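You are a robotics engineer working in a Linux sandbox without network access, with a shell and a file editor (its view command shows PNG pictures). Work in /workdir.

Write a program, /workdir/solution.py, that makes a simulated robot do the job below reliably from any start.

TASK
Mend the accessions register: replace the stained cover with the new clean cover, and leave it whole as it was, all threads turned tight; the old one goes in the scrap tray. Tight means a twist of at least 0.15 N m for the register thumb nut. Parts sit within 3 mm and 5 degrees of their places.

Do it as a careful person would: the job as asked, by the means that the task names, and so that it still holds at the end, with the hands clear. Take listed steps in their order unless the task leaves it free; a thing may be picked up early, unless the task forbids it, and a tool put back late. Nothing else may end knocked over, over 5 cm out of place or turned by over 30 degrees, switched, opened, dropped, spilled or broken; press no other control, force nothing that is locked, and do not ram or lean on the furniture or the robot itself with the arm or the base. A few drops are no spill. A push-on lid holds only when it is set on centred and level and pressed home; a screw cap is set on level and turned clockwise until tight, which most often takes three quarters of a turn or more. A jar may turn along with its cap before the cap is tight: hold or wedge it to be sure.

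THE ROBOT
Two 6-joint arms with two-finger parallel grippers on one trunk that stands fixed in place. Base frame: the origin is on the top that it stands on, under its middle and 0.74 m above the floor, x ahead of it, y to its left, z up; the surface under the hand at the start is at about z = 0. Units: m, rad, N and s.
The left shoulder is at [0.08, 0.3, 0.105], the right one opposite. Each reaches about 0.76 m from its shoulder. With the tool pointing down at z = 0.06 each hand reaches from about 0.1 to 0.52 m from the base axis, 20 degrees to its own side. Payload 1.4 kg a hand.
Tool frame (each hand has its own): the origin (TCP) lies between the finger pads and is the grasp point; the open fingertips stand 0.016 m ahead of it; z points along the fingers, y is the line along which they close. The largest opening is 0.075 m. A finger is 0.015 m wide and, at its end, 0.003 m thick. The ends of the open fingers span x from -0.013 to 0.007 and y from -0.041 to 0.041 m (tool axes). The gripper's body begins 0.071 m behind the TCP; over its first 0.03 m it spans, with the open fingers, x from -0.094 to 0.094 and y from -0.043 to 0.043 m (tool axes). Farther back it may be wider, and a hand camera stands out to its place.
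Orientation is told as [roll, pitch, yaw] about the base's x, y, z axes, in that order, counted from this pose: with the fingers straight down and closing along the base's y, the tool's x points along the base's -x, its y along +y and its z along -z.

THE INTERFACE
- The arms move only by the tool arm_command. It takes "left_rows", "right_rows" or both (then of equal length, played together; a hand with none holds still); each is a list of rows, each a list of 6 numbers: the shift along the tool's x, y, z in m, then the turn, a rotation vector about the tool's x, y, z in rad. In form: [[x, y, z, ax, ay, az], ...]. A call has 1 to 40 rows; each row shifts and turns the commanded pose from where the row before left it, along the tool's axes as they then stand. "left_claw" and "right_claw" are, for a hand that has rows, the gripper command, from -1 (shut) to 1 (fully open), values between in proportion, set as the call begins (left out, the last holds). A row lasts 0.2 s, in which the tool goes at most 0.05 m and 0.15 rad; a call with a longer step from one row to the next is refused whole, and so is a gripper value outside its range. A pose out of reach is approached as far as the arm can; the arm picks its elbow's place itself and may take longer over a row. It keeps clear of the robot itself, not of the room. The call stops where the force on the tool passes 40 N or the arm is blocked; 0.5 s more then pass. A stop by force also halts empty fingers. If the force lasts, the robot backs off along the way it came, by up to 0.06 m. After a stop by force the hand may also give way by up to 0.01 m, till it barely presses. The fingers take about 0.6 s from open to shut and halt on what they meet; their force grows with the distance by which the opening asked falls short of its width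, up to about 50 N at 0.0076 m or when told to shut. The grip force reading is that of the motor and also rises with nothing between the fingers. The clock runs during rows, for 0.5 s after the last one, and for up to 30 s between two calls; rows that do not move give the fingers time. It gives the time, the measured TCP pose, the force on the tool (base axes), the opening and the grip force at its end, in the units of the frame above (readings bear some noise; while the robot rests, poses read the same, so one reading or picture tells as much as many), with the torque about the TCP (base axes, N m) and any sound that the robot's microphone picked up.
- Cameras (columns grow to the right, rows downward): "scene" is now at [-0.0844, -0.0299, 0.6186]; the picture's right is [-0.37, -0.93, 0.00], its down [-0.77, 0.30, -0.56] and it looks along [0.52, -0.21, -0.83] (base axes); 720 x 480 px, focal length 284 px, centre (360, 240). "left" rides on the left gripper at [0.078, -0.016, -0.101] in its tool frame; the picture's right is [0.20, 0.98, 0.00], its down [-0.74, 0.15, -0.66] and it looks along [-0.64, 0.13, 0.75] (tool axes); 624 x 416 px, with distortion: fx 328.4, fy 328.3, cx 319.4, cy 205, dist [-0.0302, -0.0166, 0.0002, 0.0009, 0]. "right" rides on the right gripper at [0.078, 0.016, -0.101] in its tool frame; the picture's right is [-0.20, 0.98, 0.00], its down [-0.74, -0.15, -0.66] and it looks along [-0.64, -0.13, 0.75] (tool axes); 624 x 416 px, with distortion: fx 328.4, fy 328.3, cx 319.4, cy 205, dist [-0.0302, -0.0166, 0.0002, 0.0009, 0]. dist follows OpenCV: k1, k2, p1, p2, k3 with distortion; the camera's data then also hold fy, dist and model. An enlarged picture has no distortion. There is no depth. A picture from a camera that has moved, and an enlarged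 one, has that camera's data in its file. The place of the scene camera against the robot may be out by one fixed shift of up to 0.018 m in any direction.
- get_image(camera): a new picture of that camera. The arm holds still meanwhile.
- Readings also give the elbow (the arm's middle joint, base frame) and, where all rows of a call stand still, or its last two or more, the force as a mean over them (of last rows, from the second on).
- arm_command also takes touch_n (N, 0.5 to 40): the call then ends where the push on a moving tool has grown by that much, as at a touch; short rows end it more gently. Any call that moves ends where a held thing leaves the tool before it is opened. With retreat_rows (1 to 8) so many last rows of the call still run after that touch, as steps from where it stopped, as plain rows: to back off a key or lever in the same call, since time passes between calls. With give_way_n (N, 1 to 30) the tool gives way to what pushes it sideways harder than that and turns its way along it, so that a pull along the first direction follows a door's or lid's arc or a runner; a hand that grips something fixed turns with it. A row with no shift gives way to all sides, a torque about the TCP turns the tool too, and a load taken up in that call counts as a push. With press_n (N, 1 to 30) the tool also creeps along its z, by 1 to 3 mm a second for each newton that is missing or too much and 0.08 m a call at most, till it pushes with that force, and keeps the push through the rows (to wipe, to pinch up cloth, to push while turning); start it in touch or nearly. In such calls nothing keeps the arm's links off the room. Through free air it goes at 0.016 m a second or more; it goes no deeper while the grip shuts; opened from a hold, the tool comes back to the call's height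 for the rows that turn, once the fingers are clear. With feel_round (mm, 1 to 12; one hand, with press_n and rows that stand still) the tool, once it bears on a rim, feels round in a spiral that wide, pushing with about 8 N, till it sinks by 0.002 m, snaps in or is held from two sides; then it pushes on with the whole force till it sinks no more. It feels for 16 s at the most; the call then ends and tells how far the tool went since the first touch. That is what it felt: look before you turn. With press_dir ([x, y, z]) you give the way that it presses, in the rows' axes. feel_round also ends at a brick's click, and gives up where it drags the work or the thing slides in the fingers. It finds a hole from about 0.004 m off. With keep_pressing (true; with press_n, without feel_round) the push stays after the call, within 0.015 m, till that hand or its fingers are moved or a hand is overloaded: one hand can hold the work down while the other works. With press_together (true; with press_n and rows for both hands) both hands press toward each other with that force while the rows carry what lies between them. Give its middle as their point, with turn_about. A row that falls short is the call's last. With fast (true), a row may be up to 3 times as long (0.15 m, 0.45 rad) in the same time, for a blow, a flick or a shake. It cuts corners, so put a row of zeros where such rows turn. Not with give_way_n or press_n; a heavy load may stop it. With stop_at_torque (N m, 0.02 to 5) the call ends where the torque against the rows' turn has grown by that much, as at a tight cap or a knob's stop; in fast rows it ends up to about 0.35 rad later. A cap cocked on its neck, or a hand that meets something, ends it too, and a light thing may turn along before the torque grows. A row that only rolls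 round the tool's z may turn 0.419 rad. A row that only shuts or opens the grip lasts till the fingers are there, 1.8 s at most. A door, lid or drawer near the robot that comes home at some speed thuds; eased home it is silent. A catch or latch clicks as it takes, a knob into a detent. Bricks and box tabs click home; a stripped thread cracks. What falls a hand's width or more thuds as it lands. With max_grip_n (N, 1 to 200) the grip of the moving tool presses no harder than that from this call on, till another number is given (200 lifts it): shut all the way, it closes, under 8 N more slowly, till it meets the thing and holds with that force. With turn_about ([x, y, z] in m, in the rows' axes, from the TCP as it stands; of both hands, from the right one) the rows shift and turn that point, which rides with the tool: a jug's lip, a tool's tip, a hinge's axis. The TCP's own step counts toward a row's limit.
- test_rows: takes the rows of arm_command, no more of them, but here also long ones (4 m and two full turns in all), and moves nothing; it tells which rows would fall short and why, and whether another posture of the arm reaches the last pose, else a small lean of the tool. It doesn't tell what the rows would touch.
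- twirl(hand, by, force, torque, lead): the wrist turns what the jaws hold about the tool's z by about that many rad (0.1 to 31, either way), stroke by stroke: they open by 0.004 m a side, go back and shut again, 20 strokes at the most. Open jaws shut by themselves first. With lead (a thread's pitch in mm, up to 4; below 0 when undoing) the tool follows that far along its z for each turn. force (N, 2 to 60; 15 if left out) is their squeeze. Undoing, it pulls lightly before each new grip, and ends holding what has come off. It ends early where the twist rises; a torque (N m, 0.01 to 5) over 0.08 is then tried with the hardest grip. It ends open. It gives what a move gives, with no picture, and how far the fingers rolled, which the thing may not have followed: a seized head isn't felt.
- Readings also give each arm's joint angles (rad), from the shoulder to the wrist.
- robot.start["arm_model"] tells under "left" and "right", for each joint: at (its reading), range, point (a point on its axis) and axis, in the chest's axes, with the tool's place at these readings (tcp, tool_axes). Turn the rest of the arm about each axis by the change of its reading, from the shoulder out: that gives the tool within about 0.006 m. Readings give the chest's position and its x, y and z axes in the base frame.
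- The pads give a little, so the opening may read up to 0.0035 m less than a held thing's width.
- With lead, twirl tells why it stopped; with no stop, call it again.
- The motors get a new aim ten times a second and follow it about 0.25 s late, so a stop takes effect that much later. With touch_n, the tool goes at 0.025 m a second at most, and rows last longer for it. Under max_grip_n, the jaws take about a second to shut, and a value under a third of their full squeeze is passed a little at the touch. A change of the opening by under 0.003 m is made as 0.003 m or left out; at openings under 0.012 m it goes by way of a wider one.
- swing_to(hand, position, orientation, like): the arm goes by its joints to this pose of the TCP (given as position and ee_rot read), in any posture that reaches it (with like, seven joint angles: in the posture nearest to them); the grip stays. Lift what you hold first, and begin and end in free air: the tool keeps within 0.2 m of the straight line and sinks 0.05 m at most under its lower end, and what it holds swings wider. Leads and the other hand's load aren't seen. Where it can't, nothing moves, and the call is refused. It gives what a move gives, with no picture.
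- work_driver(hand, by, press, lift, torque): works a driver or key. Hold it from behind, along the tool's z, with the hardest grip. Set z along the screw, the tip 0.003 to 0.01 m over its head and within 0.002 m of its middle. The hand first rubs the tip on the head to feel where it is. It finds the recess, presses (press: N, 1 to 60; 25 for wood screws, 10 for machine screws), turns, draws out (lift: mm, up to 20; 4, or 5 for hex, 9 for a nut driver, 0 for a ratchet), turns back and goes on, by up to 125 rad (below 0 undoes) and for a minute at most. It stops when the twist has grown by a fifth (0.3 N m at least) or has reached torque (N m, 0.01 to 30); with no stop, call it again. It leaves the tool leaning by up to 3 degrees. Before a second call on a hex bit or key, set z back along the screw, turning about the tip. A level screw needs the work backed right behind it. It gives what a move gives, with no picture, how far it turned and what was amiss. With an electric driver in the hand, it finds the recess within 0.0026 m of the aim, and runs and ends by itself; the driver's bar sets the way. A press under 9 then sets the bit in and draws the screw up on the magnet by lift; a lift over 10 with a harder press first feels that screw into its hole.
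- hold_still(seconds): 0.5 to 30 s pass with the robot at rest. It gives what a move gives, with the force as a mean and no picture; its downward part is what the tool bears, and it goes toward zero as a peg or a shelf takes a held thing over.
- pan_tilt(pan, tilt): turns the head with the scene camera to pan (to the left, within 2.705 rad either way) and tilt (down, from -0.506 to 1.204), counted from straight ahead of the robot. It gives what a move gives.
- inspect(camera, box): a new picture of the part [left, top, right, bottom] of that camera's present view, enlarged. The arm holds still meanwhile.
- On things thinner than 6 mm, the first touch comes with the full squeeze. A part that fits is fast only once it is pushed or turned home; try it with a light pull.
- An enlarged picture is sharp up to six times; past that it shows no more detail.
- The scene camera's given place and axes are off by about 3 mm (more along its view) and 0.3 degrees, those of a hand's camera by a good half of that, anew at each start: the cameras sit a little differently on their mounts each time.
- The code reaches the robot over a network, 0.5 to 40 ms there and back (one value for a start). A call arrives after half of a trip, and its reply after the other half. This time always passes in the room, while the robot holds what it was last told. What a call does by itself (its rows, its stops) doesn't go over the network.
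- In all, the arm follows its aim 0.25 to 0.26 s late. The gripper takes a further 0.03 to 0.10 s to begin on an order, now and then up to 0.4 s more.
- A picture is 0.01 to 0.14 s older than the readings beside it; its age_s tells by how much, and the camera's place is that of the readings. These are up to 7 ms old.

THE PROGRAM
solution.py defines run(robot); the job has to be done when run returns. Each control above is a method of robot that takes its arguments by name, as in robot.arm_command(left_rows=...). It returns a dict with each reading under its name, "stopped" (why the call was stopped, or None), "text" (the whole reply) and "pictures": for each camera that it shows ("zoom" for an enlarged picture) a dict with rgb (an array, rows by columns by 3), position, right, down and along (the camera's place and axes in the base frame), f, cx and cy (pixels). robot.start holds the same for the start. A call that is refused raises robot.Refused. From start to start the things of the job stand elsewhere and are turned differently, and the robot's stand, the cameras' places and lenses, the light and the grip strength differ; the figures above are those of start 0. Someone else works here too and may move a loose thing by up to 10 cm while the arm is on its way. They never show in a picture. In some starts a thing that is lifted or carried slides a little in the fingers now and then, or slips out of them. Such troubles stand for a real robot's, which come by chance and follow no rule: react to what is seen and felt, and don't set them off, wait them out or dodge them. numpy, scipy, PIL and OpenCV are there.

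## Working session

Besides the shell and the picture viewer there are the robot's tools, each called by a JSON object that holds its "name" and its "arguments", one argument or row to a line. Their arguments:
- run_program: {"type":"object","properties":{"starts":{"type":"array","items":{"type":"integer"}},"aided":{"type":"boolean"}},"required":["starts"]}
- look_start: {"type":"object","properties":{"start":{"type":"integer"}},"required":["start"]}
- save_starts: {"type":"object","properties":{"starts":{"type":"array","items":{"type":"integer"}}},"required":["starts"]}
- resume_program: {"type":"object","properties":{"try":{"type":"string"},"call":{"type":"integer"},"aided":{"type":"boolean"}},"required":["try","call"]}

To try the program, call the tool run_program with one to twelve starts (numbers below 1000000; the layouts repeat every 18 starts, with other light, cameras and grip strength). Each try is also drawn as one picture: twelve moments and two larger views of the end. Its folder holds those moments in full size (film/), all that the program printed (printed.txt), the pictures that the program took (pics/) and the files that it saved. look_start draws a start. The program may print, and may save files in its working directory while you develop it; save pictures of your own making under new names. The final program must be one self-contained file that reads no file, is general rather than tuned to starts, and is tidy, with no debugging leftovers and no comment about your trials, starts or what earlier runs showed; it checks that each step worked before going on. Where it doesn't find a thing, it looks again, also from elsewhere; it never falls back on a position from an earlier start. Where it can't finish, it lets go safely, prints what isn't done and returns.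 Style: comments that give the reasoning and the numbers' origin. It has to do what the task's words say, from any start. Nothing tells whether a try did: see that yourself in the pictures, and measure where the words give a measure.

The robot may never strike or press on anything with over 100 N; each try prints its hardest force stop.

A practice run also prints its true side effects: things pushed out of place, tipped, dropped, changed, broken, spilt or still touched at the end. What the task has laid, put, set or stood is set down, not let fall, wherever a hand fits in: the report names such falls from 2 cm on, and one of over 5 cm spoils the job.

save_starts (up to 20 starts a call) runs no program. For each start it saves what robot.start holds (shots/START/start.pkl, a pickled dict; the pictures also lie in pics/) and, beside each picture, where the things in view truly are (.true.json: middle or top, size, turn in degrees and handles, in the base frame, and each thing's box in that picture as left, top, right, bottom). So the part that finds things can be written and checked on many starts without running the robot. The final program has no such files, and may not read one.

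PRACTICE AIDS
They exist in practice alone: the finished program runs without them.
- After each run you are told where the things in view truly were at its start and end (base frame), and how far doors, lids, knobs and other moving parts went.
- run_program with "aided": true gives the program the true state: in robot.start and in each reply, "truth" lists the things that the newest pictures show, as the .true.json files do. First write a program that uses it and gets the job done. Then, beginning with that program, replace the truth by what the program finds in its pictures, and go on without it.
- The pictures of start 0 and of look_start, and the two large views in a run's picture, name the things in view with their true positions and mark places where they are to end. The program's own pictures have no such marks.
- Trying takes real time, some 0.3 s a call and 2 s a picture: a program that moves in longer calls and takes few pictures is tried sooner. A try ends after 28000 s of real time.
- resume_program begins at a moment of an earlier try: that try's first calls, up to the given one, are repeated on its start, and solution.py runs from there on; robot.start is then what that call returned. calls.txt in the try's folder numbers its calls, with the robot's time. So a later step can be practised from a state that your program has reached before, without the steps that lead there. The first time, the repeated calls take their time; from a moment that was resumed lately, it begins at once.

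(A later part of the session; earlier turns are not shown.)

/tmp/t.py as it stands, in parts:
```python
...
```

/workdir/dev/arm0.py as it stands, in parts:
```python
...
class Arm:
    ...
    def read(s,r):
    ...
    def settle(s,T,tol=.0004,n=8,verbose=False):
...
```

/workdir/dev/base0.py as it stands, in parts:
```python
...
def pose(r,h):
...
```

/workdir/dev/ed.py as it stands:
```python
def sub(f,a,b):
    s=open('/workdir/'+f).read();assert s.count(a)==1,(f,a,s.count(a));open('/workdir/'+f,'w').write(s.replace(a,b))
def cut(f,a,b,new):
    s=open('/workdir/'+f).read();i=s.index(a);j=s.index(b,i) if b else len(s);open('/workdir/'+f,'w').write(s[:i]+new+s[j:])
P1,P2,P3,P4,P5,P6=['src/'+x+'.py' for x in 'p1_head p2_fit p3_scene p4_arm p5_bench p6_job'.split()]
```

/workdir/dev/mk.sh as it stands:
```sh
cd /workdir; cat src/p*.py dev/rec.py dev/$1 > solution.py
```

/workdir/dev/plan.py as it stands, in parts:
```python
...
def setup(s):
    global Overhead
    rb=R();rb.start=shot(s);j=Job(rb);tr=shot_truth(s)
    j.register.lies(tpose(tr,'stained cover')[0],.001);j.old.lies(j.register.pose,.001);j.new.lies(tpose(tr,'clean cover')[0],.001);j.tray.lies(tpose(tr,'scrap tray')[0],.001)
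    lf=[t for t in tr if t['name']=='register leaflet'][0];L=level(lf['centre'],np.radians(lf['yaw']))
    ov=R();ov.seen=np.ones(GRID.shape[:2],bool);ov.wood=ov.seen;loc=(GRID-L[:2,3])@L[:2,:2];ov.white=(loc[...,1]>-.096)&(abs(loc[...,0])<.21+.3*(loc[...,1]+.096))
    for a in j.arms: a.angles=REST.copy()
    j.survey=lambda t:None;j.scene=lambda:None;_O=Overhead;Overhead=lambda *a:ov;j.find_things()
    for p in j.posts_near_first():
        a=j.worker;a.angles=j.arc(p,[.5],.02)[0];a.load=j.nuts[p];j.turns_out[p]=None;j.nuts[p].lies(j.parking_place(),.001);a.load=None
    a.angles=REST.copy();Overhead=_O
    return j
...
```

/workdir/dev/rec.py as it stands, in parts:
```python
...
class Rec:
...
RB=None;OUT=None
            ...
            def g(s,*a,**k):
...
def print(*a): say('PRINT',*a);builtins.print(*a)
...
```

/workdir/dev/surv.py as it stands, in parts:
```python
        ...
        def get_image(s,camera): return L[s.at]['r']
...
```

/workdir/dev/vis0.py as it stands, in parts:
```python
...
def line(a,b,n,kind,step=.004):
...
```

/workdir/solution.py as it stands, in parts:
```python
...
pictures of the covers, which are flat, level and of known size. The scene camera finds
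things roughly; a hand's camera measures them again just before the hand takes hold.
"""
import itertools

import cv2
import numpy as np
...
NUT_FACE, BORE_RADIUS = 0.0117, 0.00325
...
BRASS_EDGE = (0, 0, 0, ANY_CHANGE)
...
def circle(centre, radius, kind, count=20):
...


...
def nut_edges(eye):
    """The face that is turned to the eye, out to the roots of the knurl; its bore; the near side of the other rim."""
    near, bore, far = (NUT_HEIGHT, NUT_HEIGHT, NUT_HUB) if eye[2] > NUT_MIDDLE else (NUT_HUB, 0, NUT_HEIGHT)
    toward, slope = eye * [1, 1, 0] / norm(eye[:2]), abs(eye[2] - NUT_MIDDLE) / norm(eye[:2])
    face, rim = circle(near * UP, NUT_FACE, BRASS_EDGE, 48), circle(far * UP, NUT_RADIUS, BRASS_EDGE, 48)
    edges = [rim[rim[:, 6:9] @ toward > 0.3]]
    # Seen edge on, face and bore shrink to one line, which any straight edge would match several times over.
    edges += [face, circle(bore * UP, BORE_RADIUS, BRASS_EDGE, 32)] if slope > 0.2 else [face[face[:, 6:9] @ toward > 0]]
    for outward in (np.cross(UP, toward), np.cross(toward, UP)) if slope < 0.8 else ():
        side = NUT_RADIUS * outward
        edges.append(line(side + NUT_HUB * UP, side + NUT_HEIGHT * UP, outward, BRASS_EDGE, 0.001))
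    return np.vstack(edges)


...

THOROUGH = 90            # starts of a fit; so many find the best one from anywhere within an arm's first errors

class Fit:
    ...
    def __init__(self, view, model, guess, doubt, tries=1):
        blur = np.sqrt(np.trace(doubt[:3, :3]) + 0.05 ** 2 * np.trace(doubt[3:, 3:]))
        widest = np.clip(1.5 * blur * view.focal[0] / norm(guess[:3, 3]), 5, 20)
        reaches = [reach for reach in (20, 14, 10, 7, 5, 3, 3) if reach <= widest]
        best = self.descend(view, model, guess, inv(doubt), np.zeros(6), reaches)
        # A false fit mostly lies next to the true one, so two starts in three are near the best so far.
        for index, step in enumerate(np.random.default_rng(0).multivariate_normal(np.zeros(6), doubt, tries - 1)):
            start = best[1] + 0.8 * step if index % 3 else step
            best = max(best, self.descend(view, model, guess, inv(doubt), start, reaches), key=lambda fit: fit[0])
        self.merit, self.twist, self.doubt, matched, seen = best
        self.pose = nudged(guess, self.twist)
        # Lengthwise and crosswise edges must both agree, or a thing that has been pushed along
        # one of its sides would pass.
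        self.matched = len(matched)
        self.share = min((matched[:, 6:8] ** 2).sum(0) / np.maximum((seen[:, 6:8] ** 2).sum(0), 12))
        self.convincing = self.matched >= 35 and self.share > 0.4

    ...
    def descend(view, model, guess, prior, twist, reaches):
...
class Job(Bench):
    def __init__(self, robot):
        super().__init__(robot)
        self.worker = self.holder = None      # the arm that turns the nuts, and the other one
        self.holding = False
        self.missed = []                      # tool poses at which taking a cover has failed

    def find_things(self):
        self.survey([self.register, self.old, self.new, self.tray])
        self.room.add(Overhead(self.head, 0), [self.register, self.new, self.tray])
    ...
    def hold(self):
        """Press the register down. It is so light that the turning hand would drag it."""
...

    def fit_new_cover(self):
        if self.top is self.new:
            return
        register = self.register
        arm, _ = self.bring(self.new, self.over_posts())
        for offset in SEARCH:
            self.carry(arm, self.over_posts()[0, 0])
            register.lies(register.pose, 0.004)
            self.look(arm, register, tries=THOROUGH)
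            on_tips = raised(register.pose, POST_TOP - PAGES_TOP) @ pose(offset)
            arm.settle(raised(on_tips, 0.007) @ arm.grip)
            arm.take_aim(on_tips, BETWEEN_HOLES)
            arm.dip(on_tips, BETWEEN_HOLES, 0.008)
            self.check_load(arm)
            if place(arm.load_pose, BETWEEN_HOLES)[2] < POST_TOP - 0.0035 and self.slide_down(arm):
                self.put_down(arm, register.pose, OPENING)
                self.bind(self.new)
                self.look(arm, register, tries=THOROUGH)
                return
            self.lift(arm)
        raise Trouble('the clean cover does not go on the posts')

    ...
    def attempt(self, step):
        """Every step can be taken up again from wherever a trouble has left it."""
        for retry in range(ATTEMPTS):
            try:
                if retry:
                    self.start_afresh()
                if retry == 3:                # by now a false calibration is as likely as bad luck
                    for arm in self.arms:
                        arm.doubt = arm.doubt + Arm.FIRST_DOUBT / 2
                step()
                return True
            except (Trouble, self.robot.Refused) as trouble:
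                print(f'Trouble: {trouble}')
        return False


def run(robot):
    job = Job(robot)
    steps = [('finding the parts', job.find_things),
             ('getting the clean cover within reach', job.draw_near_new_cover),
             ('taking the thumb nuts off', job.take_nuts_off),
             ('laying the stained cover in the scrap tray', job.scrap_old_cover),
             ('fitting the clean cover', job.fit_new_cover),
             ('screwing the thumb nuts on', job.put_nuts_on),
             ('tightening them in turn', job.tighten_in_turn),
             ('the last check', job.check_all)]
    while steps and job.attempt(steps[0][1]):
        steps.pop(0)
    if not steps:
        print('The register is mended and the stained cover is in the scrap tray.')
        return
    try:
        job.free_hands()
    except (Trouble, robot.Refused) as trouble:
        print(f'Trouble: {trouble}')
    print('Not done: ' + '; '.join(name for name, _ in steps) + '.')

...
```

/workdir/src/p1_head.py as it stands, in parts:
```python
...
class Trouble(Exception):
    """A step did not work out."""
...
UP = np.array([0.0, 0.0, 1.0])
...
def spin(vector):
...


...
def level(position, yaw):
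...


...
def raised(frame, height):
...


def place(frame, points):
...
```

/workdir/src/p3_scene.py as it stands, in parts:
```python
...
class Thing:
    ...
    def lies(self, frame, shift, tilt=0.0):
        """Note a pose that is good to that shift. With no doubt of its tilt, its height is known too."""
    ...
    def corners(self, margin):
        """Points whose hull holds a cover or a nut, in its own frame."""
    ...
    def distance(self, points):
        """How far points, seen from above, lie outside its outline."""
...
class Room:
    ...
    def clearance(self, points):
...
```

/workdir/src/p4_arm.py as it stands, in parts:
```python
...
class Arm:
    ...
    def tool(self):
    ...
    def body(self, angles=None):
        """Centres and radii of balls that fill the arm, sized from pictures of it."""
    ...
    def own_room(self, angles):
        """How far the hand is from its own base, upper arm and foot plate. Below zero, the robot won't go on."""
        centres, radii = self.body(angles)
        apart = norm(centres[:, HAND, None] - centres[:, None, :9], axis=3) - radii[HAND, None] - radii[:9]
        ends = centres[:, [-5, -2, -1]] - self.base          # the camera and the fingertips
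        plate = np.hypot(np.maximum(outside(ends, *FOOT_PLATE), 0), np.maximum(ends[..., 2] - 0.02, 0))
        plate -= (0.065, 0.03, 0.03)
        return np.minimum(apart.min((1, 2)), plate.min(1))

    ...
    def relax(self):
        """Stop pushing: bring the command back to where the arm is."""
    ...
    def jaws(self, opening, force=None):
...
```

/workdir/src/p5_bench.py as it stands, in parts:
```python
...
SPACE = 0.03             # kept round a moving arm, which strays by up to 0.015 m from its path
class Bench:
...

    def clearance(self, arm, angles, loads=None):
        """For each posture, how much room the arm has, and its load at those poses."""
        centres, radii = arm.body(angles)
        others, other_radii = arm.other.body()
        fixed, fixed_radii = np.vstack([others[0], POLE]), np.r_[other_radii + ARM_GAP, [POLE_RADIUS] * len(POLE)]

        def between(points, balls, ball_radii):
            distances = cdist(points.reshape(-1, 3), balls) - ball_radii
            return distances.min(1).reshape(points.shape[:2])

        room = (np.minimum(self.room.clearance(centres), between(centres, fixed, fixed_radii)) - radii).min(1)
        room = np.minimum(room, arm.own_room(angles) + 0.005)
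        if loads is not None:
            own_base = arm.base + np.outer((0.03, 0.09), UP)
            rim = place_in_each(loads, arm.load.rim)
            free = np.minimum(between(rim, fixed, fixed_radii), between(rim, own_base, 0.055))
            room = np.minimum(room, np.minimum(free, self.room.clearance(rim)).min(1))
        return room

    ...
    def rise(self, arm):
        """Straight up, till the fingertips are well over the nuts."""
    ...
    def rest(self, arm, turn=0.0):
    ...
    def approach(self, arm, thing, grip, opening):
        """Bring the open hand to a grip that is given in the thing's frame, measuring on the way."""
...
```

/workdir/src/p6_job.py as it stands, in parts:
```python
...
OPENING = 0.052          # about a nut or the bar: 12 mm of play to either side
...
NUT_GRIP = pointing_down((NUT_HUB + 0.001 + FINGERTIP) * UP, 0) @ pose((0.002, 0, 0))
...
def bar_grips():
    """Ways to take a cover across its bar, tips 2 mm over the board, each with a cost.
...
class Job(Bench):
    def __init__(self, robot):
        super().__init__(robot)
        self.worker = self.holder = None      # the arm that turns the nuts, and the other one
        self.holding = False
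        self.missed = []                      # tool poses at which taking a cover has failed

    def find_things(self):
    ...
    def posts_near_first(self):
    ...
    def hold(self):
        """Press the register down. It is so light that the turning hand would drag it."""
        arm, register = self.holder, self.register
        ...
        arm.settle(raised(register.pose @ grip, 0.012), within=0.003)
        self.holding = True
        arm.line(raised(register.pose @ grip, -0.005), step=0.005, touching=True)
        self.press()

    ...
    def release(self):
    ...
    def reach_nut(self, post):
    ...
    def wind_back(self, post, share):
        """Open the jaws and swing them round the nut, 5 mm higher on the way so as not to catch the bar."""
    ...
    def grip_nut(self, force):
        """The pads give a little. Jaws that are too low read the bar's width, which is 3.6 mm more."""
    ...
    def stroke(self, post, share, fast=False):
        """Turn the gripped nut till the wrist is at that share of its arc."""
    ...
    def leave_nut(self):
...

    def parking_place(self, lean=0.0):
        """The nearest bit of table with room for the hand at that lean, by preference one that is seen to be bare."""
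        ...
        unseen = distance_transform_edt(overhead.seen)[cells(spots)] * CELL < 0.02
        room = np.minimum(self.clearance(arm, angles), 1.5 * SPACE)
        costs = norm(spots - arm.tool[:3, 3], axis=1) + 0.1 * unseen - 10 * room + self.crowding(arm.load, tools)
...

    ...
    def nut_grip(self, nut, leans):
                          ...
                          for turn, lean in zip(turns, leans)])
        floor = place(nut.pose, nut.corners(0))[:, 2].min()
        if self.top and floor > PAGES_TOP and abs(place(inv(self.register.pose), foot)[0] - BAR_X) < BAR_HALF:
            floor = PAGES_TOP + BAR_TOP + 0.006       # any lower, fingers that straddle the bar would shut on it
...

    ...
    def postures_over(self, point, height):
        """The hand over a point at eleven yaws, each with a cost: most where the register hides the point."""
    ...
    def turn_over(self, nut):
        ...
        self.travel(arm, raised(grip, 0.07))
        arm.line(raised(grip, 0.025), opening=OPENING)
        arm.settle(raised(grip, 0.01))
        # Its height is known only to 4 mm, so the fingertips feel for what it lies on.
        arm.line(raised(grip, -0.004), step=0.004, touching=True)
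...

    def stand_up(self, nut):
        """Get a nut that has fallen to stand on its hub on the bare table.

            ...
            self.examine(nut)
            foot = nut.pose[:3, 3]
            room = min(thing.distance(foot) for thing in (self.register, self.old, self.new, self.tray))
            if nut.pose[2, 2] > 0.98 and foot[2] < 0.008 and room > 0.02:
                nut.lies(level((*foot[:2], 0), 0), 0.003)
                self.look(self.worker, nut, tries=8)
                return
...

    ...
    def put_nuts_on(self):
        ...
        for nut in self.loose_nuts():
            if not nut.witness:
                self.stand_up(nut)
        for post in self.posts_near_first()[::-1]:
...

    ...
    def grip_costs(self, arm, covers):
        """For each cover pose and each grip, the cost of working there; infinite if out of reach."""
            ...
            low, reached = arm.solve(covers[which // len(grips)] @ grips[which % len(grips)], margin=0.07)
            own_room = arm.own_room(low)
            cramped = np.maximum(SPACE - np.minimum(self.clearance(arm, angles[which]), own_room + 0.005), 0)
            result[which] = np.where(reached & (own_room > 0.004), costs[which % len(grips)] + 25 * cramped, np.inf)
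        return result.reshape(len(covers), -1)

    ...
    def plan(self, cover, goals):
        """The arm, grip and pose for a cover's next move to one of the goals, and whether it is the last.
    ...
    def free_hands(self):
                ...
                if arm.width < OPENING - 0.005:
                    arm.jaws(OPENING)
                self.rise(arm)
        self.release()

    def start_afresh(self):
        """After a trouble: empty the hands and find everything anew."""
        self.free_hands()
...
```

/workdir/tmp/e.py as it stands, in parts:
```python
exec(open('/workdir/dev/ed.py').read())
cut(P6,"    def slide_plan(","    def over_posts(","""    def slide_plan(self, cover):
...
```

```bash
cd /workdir; rm -rf /tmp/src_042; cp -r src /tmp/src_042; python - <<'EOF'
exec(open('/workdir/dev/ed.py').read())
sub(P4,'''"""How far the hand is from its own base, upper arm and foot plate. Below zero, the robot won't go on."""''',
'''"""How far the hand is from its base, its upper arm and both foot plates. Below zero, the robot won't go on."""''')
sub(P4,'''        ends = centres[:, [-5, -2, -1]] - self.base          # the camera and the fingertips
''','''        ends = centres[:, [-5, -2, -1]] - self.error[self.SHIFT]          # the camera and the fingertips
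        ends[..., 1] = abs(ends[..., 1])
        ends -= abs(self.chain.base)
''')
sub(P5,'''    def clearance(self, arm, angles, loads=None):
        """For each posture, how much room the arm has, and its load at those poses."""
        centres, radii = arm.body(angles)
        others, other_radii = arm.other.body()
''','''    def clearance(self, arm, angles, loads=None, other_angles=None):
        """For each posture, how much room the arm has, and its load at those poses."""
        centres, radii = arm.body(angles)
        others, other_radii = arm.other.body(other_angles)
''')
sub(P6,'''            own_room = arm.own_room(low)
            cramped = np.maximum(SPACE - np.minimum(self.clearance(arm, angles[which]), own_room + 0.005), 0)
            result[which] = np.where(reached & (own_room > 0.004), costs[which % len(grips)] + 25 * cramped, np.inf)
''','''            reached &= arm.own_room(low) > 0.004
            cramped = np.maximum(SPACE - np.minimum(self.clearance(arm, angles[which]), self.clearance(arm, low)), 0)
            result[which] = np.where(reached, costs[which % len(grips)] + 25 * cramped, np.inf)
''')
sub(P6,'''        self.holding = False
        self.missed''','''        self.holding, self.hold_posture = False, None
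        self.missed''')
sub(P6,'''        self.holding = True
''','''        self.holding, self.hold_posture = True, arm.angles
''')
sub(P6,'''    def parking_place(self, lean=0.0):''','''    def room_while_held(self, angles):
        """The worker's room at these postures, both as things stand and while the other hand holds the register."""
        return np.minimum(*[self.clearance(self.worker, angles, other_angles=posture)
                            for posture in (self.holder.angles, self.hold_posture)])

    def is_handy(self, nut):
        """Upright on the bare table, where the hand can take it while the register is held."""
        foot = nut.pose[:3, 3]
        room = min(thing.distance(foot) for thing in (self.register, self.old, self.new, self.tray))
        angles, costs = self.postures_over(foot, NUT_GRIP[2, 3])
        return (nut.pose[2, 2] > 0.98 and foot[2] < 0.008 and room > 0.02
                and (self.room_while_held(angles)[costs < np.inf] > SPACE / 2).any())

    def parking_place(self, lean=0.0):''')
sub(P6,'''        room = np.minimum(self.clearance(arm, angles), 1.5 * SPACE)''','''        room = np.minimum(self.room_while_held(angles), 1.5 * SPACE)''')
sub(P6,'''            foot = nut.pose[:3, 3]
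            room = min(thing.distance(foot) for thing in (self.register, self.old, self.new, self.tray))
            if nut.pose[2, 2] > 0.98 and foot[2] < 0.008 and room > 0.02:
                nut.lies(level((*foot[:2], 0), 0), 0.003)
''','''            if self.is_handy(nut):
                nut.lies(level((*nut.pose[:2, 3], 0), 0), 0.003)
''')
sub(P6,'''            if not nut.witness:
                self.stand_up(nut)''','''            if not (nut.witness and self.is_handy(nut)):
                self.stand_up(nut)''')
sub(P6,'''        floor = place(nut.pose, nut.corners(0))[:, 2].min()
''','''        floor = max(place(nut.pose, nut.corners(0))[:, 2].min(), 0)
''')
sub(P6,'''        arm.line(raised(grip, 0.025), opening=OPENING)
        arm.settle(raised(grip, 0.01))
''','''        arm.jaws(OPENING)
        for height in (0.025, 0.01):
            arm.settle(raised(grip, height), within=height / 5)
            if arm.pressing:
                raise Trouble('the hand cannot get down to a thumb nut')
''')
EOF
python dev/plan.py 2>&1 | cut -c1-190; python /tmp/t.py
```

```text
0  [r t0.00 y-2 r0.32>0.28 c88 o89] |  [l t0.00 y-2 r0.30>0.43 c30 o102]
1  [r t0.30 y-3 r0.52>0.29 c33 o74] |  [l t0.00 y-2 r0.28>0.40 c15 o103]
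2  [r t0.30 y-7 r0.48>0.29 c64 o109] |  [l t0.00 y2 r0.23>0.15 c34 o29 via [0.3  0.33 0.  ] 22] [l t0.00 y-2 r0.16>0.38 c37 o32]
3  [r t0.30 y-7 r0.47>0.29 c60 o108] |  [l t0.00 y-2 r0.14>0.38 c21 o16]
4  [r t0.15 y-0 r0.48>0.29 c43 o85] |  [l t0.00 y-2 r0.27>0.29 c67 o75]
5  [r t0.00 y-2 r0.37>0.28 c56 o79] |  slide [0.06 0.  ] at [0. 0.] [l t0.00 y2 r0.19>0.38 c40 o47]
6  [l t0.45 y-9 r0.39>0.52 c36 o85] |  [l t0.00 y-2 r0.27>0.38 c56 o86]
7  [r t0.30 y-7 r0.48>0.29 c72 o109] |  [l t0.00 y-2 r0.36>0.37 c76 o104]
8  [l t0.30 y-7 r0.20>0.50 c28 o79] |  [l t0.00 y-2 r0.21>0.24 c46 o49]
9  [l t0.45 y-9 r0.29>0.52 c38 o85] |  [l t0.30 y-3 r0.16>0.17 c26 o21 via [0.29 0.42 0.  ] 45] [l t0.00 y-2 r0.17>0.32 c37 o32]
10  [r t0.15 y-4 r0.46>0.29 c40 o111] |  slide [0.06 0.  ] at [0. 0.] [l t0.00 y-2 r0.17>0.35 c32 o40]
11  [l t0.30 y-7 r0.26>0.48 c76 o106] |  [l t0.00 y-2 r0.27>0.29 c56 o80]
12  [r t0.15 y-4 r0.41>0.29 c79 o102] |  slide [0.06 0.  ] at [0. 0.] [l t0.00 y2 r0.19>0.33 c32 o39]
13  [l t0.00 y-2 r0.40>0.37 c44 o102] |  slide [-0.11  0.05] at [0. 0.] [l t0.00 y-2 r0.47>0.38 c118 o113]
14  [l t0.30 y-7 r0.25>0.50 c28 o82] |  [l t0.00 y2 r0.20>0.16 c36 o31 via [0.27 0.43 0.  ] 45] [l t0.00 y-2 r0.16>0.29 c24 o19]
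15  [r t0.45 y-9 r0.51>0.29 c33 o85] |  [l t0.00 y-2 r0.41>0.33 c20 o65]
16  [l t0.00 y-2 r0.38>0.39 c56 o104 via [ 0.34 -0.02  0.02] -113] [r t0.00 y2 r0.48>0.29 c57 o89] |  [l t0.00 y-2 r0.19>0.38 c60 o57]
17  [l t0.00 y-2 r0.41>0.37 c44 o112] |  slide [-0.09  0.  ] at [0. 0.] [l t0.15 y-4 r0.48>0.36 c104 o138]
left min here 0.6274985343993367
   25 yaw -90 tilt 0.00 y -16 h 0.70 t 0.27 clear 13 own 8 other 300(19) pole 71
   29 yaw -90 tilt 0.15 y -18 h 0.63 t 0.42 clear 22 own 17 other 272(19) pole 62
   27 yaw -90 tilt 0.00 y -30 h 0.69 t 0.48 clear 22 own 17 other 286(19) pole 64
   30 yaw -90 tilt 0.15 y -32 h 0.63 t 0.63 clear 31 own 26 other 258(19) pole 56
   35 yaw -90 tilt 0.30 y -21 h 0.71 t 0.57 clear 25 own 20 other 247(19) pole 55
   40 yaw -90 tilt 0.43 y -5 h 0.97 t 0.45 clear 9 own 4 other 241(19) pole 53
   41 yaw -90 tilt 0.43 y -23 h 0.79 t 0.72 clear 27 own 22 other 223(19) pole 45
   36 yaw -90 tilt 0.30 y -35 h 0.78 t 0.78 clear 39 own 34 other 233(19) pole 49
right min here 0.5292714929062384
   9 yaw 90 tilt 0.15 y -22 h 0.53 t 0.42 clear 26 own 21 other 40(21) pole 54
   14 yaw 90 tilt 0.30 y -7 h 0.80 t 0.30 clear 10 own 5 other 40(21) pole 53
   15 yaw 90 tilt 0.30 y -25 h 0.62 t 0.57 clear 28 own 23 other 57(21) pole 47
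   10 yaw 90 tilt 0.15 y -36 h 0.63 t 0.63 clear 39 own 35 other 53(21) pole 50
   20 yaw 90 tilt 0.43 y -9 h 0.89 t 0.45 clear 13 own 8 other 56(21) pole 46
   21 yaw 90 tilt 0.43 y -27 h 0.72 t 1.07 clear 31 own 26 other 73(21) pole 42
   16 yaw 90 tilt 0.30 y -39 h 0.78 t 1.05 clear 42 own 37 other 69(21) pole 44
   22 yaw 90 tilt 0.43 y -41 h 0.93 t 1.63 clear 40 own 40 other 86(21) pole 40
[0.06 0.3  0.  ] [ 0.06 -0.3   0.  ]
```

```bash
cd /workdir; sed -i 's/;j.find_things()$/;j.find_things();j.hold_posture=j.holder.solve([raised(j.register.pose@j.hold_pose(),.012)])[0][0]/' dev/plan.py; cat > /tmp/t.py <<'EOF'
__name__='x';exec(open('/workdir/dev/plan.py').read())
for s in range(18):
    j=setup(s);o=[]
    for n in j.nuts:
        a,c=j.postures_over(n.pose[:3,3],NUT_GRIP[2,3]);r=j.room_while_held(a)[c<np.inf]
        o.append((bool(j.is_handy(n)),(n.pose[:2,3]*1e3).round().astype(int).tolist(),round(r.max()*1e3)))
    print(s,o)
EOF
python /tmp/t.py; awk 'length>120{print FILENAME": "FNR": "length}' src/*.py; python -m pyflakes --version; python -m pycodestyle --version
```

```text
0 [(True, [188, 20], 79), (True, [372, 60], 35)]
1 [(True, [360, 172], 99), (True, [268, 140], 98)]
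2 [(True, [216, 120], 78), (True, [384, 164], 96)]
3 [(True, [248, 132], 98), (True, [204, 80], 82)]
4 [(True, [372, 156], 67), (True, [364, 232], 78)]
5 [(True, [272, 296], 100), (True, [384, 264], 48)]
6 [(True, [404, 252], 86), (True, [328, 224], 92)]
7 [(True, [216, 104], 79), (True, [412, 156], 74)]
8 [(True, [296, 248], 110), (True, [368, 268], 62)]
9 [(True, [340, 264], 97), (True, [372, 320], 86)]
10 [(True, [252, 156], 100), (True, [184, 128], 57)]
11 [(True, [260, 236], 97), (True, [368, 252], 98)]
12 [(True, [172, 108], 60), (True, [216, 148], 75)]
13 [(True, [372, 276], 105), (True, [304, 232], 54)]
14 [(True, [152, 100], 49), (True, [412, 436], 57)]
15 [(True, [272, 200], 108), (True, [348, 204], 82)]
16 [(True, [404, 200], 74), (True, [284, 168], 92)]
17 [(True, [444, 300], 120), (True, [372, 312], 103)]
src/p2_fit.py: 145: 121
python3.13: No module named pyflakes
python3.13: No module named pycodestyle
```

```bash
cd /workdir; python - <<'EOF'
import json
for t in json.load(open('shots/41/pics/000_scene.true.json'))['things']: print(json.dumps(t)[:420])
EOF
ls runs/042_start7 | grep -v jpg; tail -5 runs/042_start7/trace.txt | cut -c1-200; ls runs/036_start110 | grep -v jpg; find runs -name log.pkl | wc -l; sed -n 80,140p dev/rec.py; cat dev/e11.py
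```

```text
{"name": "accessions register", "centre": [0.258, -0.068, 0.023], "size": [0.21, 0.15, 0.045], "yaw": -82.0, "tilt": 0, "foot_top_z": [0.0, 0.045], "box": [296, 260, 397, 316]}
{"name": "clean cover", "centre": [0.234, 0.172, 0.007], "size": [0.21, 0.15, 0.014], "yaw": 0.0, "tilt": 0, "foot_top_z": [0.0, 0.014], "box": [199, 258, 279, 363]}
{"name": "register thumb nut", "centre": [0.203, 0.016, 0.042], "size": [0.025, 0.025, 0.013], "yaw": -82.0, "tilt": 0, "foot_top_z": [0.036, 0.049], "box": [303, 286, 315, 299]}
{"name": "register thumb nut", "centre": [0.286, 0.028, 0.042], "size": [0.025, 0.025, 0.013], "yaw": -82.0, "tilt": 0, "foot_top_z": [0.036, 0.049], "box": [292, 255, 303, 266]}
{"name": "stained cover", "centre": [0.258, -0.068, 0.029], "size": [0.21, 0.15, 0.014], "yaw": -82.0, "tilt": 0, "foot_top_z": [0.022, 0.036], "box": [288, 227, 398, 312]}
{"name": "scrap tray", "top": [0.34, -0.38, 0.004], "size": [0.244, 0.194], "yaw": -90.0}
{"name": "scrap tray", "centre": [0.34, -0.38, 0.012], "size": [0.25, 0.2, 0.024], "yaw": -90.0, "tilt": 0, "foot_top_z": [0.0, 0.024], "box": [395, 179, 514, 257]}
{"name": "register leaflet", "centre": [0.515, -0.011, 0.133], "size": [0.42, 0.193, 0.265], "yaw": -91.0, "tilt": 0, "foot_top_z": [0.0, 0.265], "box": [177, 83, 384, 239]}
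calls.txt
film.png
printed.txt
solution.py
trace.txt
[537 1136]   mv r 15   tcp [ 260.8 -295.9  273.1] miss [-0.5  0.1  0.5] [ -8  -6   3  -3 -12  -8] w 0.000 F [-0.1  1.2 -2.9] Mz 0.010
[540 1138] fit register_edges OK 341 0.970 [ 0.9 -4.2  1.7] [-0.5 -1.  -2. ]
[541 1138] fit cover_edges OK 346 0.780 [-1.4  0.3 -4.4] [-0.5  0.5  0.3]
[541 1138] SURVEY stain est [ 342 -286   11] -90 t0 true [ 342 -293   11] -91.0 t0;
[542 1143] CHECKPOINT check_all call 542
calls.txt
film.png
printed.txt
solution.py
trace.txt
40
Arm.take_aim=_ta2
_ms=Arm.measure
def _ms2(s,thing,view,tries=1):
    r=_ms(s,thing,view,tries)
    if s.load and thing.name=='register': say('  load in register',(place(inv(thing.pose)@s.load_pose,POSTS.mean(0)*[1,1,0] if s.load.half_size[0]>.05 else 0*UP)*1e3).round(1),'tilt',round(np.degrees(tilt_of(s.load_pose)),1))
    return r
Arm.measure=_ms2
def tell():
    T=RB.last.get('truth',[]);say('TRUTH',[(t['name'][-7:],t['centre'],t['yaw'],t['tilt']) for t in T if 'centre' in t and 'leaf' not in t['name']])
def whole(extra=()):
    def step(name):
        def f(j):
            if not j.attempt(getattr(j,name)): j.free_hands();raise Exception('gave up '+name)
        return name,f
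    return stages([step(n) for n in 'find_things draw_near_new_cover take_nuts_off scrap_old_cover fit_new_cover put_nuts_on tighten_in_turn check_all'.split()]+list(extra))
_tg=Job.tighten
def _tg2(s,post):
    a=s.turns_out[post];_tg(s,post);say('  TIGHTENED',post,float(a),'->',float(s.turns_out[post]),float(s.twist))
Job.tighten=_tg2
_co=Job.comes_off
def _co2(s):
    r=_co(s);say('  comes_off',r);return r
Job.comes_off=_co2
def go(): whole()
```

```bash
cd /workdir; cat > dev/e16.py <<'EOF'
def offset():
    T=RB.get_image(camera='scene')['truth'];g=lambda n:[np.array(t['centre'])*1e3 for t in T if t['name']==n and 'centre' in t]
    y=lambda n:[t['yaw'] for t in T if t['name']==n][0]
    r=g('accessions register')[0];c=g('stained cover')[0];a=np.radians(y('accessions register'))
    return np.r_[(c-r)@spin(a*UP),y('stained cover')-y('accessions register')]
def go():
    j=Job(RB);j.find_things()
    for p in j.posts_near_first():
        j.reach_nut(p)
        for k in range(2):
            j.wind_back(p,0);j.grip_nut(30);j.register.edges=register_edges;j.stroke(p,1,fast=True)
        j.leave_nut()
    j.release();j.rest(j.holder);a=j.worker
    grips=np.array([g for g,_ in bar_grips()]);g=grips[j.grip_costs(a,j.register.pose[None])[0].argmin()]
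    j.approach(a,j.register,g,OPENING);a.jaws(0,50);P=a.tool@inv(g)
    for name,piv,step in [('mid+',0,.03),('mid-',0,-.03),('near+',-.04,.03),('near-',-.04,-.03),('bar+',-.09,.03),('bar-',-.09,-.03),('out+',-.25,.015),('out-',-.25,-.015),('far+',-3,.001),('far-',-3,-.001)]:
        O=[]
        for k in range(9):
            P=P@pose((piv,0,0))@level(0*UP,step)@pose((-piv,0,0));a.line(P@g,touching=True);O.append(offset())
        O=np.array(O[3:]);print(name,O.mean(0).round(2),O[:,1].round(1))
    a.relax();a.jaws(OPENING);j.rise(a)
EOF
bash dev/mk.sh e16.py
```

```text
(no output)
```

{"name": "run_program", "arguments": {
  "starts": [7],
  "aided": true
}}

```text
start 7: the program ran to its end; ended at 262 s after 240 calls; force stops 0; side effects: none; picture: runs/044_start7/film.png
truly, at the start (base frame, m): accessions register middle [0.337, 0.006, 0.023], turned -91.0 degrees; clean cover middle [0.326, 0.267, 0.007], turned -173.0 degrees; register thumb nut middle [0.297, 0.098, 0.042], turned -91.0 degrees; register thumb nut middle [0.381, 0.096, 0.042], turned -91.0 degrees; stained cover middle [0.337, 0.006, 0.029], turned -91.0 degrees; scrap tray top [0.34, -0.28, 0.004], turned -90.0 degrees; scrap tray middle [0.34, -0.28, 0.012], turned -90.0 degrees; register leaflet middle [0.608, 0.055, 0.133], turned -90.0 degrees
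truly, at the end (base frame, m): accessions register middle [0.348, 0.007, 0.023], turned -90.0 degrees; clean cover middle [0.326, 0.267, 0.007], turned -173.0 degrees; register thumb nut middle [0.306, 0.098, 0.044], turned 30.0 degrees; register thumb nut middle [0.39, 0.098, 0.044], turned 28.0 degrees; stained cover middle [0.346, 0.007, 0.029], turned -91.0 degrees; scrap tray top [0.34, -0.28, 0.004], turned -90.0 degrees; register leaflet middle [0.608, 0.055, 0.133], turned -90.0 degrees; scrap tray middle [0.34, -0.28, 0.012], turned -90.0 degrees
mid+ [-0.07  1.01  6.33  1.  ] [1.  1.  1.1 1.  1.  1. ]
mid- [-0.1  -0.99  7.   -1.17] [-1. -1. -1. -1. -1. -1.]
near+ [0.07 0.83 7.   1.  ] [1. 1. 1. 1. 1. 0.]
near- [-0.09 -0.83  7.17 -1.17] [-1. -1. -1. -1.  0. -1.]
bar+ [-0.32  2.05  7.    1.  ] [2.  2.  2.  2.  2.1 2.1]
bar- [ 0.06 -1.02  7.17 -1.  ] [-1.1 -1.  -1.  -1.  -1.  -1. ]
out+ [0.2  1.33 7.   0.33] [-1.  1.  1.  2.  2.  3.]
out- [-0.03 -1.    7.83 -0.17] [ 2.  1. -1. -2. -3. -3.]
far+ [ 0.18 -1.49  7.   -0.83] [-3. -2. -1. -1. -1. -1.]
far- [ 0.18 -1.16  8.   -0.17] [-1.  0. -1. -1. -2. -2.]
```

```bash
cd /workdir; python - <<'EOF'
s=open('dev/e16.py').read();i=s.index("    for name,piv,step in")
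s=s[:i]+'''    for name,piv,step,n in [('out+',-.25,.0117,22),('out-',-.25,-.0117,36),('o2+',-.18,.0137,30)]:
        O=[]
        for k in range(n):
            P=P@pose((piv,0,0))@level(0*UP,step*(2 if k<5 else .6))@pose((-piv,0,0));a.line(P@g,touching=True)
            if k>4: O.append(offset())
        O=np.array(O);print(name,O[4:].mean(0).round(2),O[:,1].round(1))
    a.relax();a.jaws(OPENING);j.rise(a)
'''
open('dev/e16.py','w').write(s)
EOF
bash dev/mk.sh e16.py
```

```text
(no output)
```

{"name": "run_program", "arguments": {
  "starts": [7],
  "aided": true
}}

```text
start 7: the program ran to its end; ended at 262 s after 222 calls; force stops 0; side effects: none; picture: runs/045_start7/film.png
truly, at the start (base frame, m): accessions register middle [0.337, 0.006, 0.023], turned -91.0 degrees; clean cover middle [0.326, 0.267, 0.007], turned -173.0 degrees; register thumb nut middle [0.297, 0.098, 0.042], turned -91.0 degrees; register thumb nut middle [0.381, 0.096, 0.042], turned -91.0 degrees; stained cover middle [0.337, 0.006, 0.029], turned -91.0 degrees; scrap tray top [0.34, -0.28, 0.004], turned -90.0 degrees; scrap tray middle [0.34, -0.28, 0.012], turned -90.0 degrees; register leaflet middle [0.608, 0.055, 0.133], turned -90.0 degrees
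truly, at the end (base frame, m): accessions register middle [0.361, 0.005, 0.023], turned -82.0 degrees; clean cover middle [0.326, 0.267, 0.007], turned -173.0 degrees; register thumb nut middle [0.307, 0.089, 0.044], turned 39.0 degrees; register thumb nut middle [0.39, 0.101, 0.044], turned 33.0 degrees; stained cover middle [0.364, 0.006, 0.029], turned -81.0 degrees; scrap tray top [0.34, -0.28, 0.004], turned -90.0 degrees; register leaflet middle [0.608, 0.055, 0.133], turned -90.0 degrees; scrap tray middle [0.34, -0.28, 0.012], turned -90.0 degrees
out+ [-0.15  2.57  7.    1.  ] [2.  2.  2.  2.  3.  2.1 2.1 2.  2.  3.  2.  3.  3.  3.  2.1 3.1 3.1]
out- [-0.02 -2.38  7.48 -0.96] [-1.  -2.  -2.  -2.  -2.  -3.  -2.  -2.  -2.  -2.1 -2.1 -2.  -2.  -2.  -3.  -3.  -2.  -2.  -2.  -2.  -2.  -3.  -3.  -3.  -3.  -2.  -3.  -3.  -3.  -2.  -2.1]
o2+ [-0.1   2.06  7.    1.05] [2.  1.  2.  2.  2.  1.  2.  2.  1.  2.  2.  2.  2.  2.  2.  2.  2.1 2.1 3.  2.1 2.  2.  2.  3.  3.1]
```

```bash
cd /workdir; python - <<'EOF'
exec(open('/workdir/dev/ed.py').read())
sub(P1,'''things roughly; a hand's camera measures them again just before the hand takes hold.
''','''things roughly; a hand's camera measures them again just before the hand takes hold.

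A step that doesn't work out raises Trouble. The hands are then emptied, everything is sought
anew, since a thing may have slipped or been moved, and the step is taken up again.
''')
sub(P2,'''    edges += [face, circle(bore * UP, BORE_RADIUS, BRASS_EDGE, 32)] if slope > 0.2 else [face[face[:, 6:9] @ toward > 0]]
''','''    if slope > 0.2:
        edges += [face, circle(bore * UP, BORE_RADIUS, BRASS_EDGE, 32)]
    else:
        edges.append(face[face[:, 6:9] @ toward > 0])
''')
sub(P2,"# starts of a fit; so many find the best one","# seeds of a fit; so many find the best one")
sub(P2,"so two starts in three are near","so two seeds in three are near")
sub(P2,'''            start = best[1] + 0.8 * step if index % 3 else step
            best = max(best, self.descend(view, model, guess, inv(doubt), start, reaches), key=lambda fit: fit[0])''',
'''            seed = best[1] + 0.8 * step if index % 3 else step
            best = max(best, self.descend(view, model, guess, inv(doubt), seed, reaches), key=lambda fit: fit[0])''')
sub(P6,'''    def fit_new_cover(self):
''','''    def fit_new_cover(self):
        """Its holes have 0.8 mm of play, so once it is down on both posts it is within 2.6 mm and 1.1 degrees."""
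''')
sub(P6,'''        self.missed = []                      # tool poses at which taking a cover has failed
''','''        self.missed = []                      # tool poses at which taking a cover has failed
        # numpy raises the last two where a fit is singular or no pose of a path is within reach.
        self.troubles = Trouble, robot.Refused, ValueError, IndexError
''')
sub(P6,"except (Trouble, self.robot.Refused) as trouble:","except self.troubles as trouble:")
sub(P6,"except (Trouble, robot.Refused) as trouble:","except job.troubles as trouble:")
for f in (P1,P2,P3,P4,P5,P6):
    s=open(f).read().rstrip('\n');open(f,'w').write(s+('\n' if f==P6 else '\n\n\n'))
EOF
cat src/p*.py > solution.py; awk 'length>120{print FNR": "length}' solution.py; python - <<'EOF'
import ast,re,collections
s=open('/workdir/solution.py').read();t=ast.parse(s)
loads=collections.Counter([n.id for n in ast.walk(t) if isinstance(n,ast.Name) and isinstance(n.ctx,ast.Load)]+[n.attr for n in ast.walk(t) if isinstance(n,ast.Attribute) and isinstance(n.ctx,ast.Load)])
defs=set([n.name for n in ast.walk(t) if isinstance(n,(ast.FunctionDef,ast.ClassDef))]+[n.id for n in ast.walk(t) if isinstance(n,ast.Name) and isinstance(n.ctx,ast.Store)]+[n.attr for n in ast.walk(t) if isinstance(n,ast.Attribute) and isinstance(n.ctx,ast.Store)]+[a.asname or a.name for n in ast.walk(t) if isinstance(n,(ast.Import,ast.ImportFrom)) for a in n.names])
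print('unused',[d for d in defs if not loads[d]])
for f in ast.walk(t):
    if isinstance(f,ast.FunctionDef):
        L={n.id for n in ast.walk(f) if isinstance(n,ast.Name) and isinstance(n.ctx,ast.Load)}
        S={n.id for n in ast.walk(f) if isinstance(n,ast.Name) and isinstance(n.ctx,ast.Store)}|{a.arg for a in f.args.args}
        if S-L-{'_','self'}: print(f.name,S-L-{'_','self'})
print(len(s.split('\n')),[m.start() for m in re.finditer(r'\n{4,}| +\n',s)])
EOF
grep -n -i -E "start[s ]|trial|tried|\brun" solution.py | grep -E '#|"""' | head
```

```text
unused ['_', 'run']
2208 []
25:# middle of its underside; x runs from the black binding bar toward the free end.
862:        """Go through these angles, each joint's command running ahead by its friction.
1678:        """Run a nut down in quick strokes till it resists or the next one could reach its seat; then tighten it."""
```

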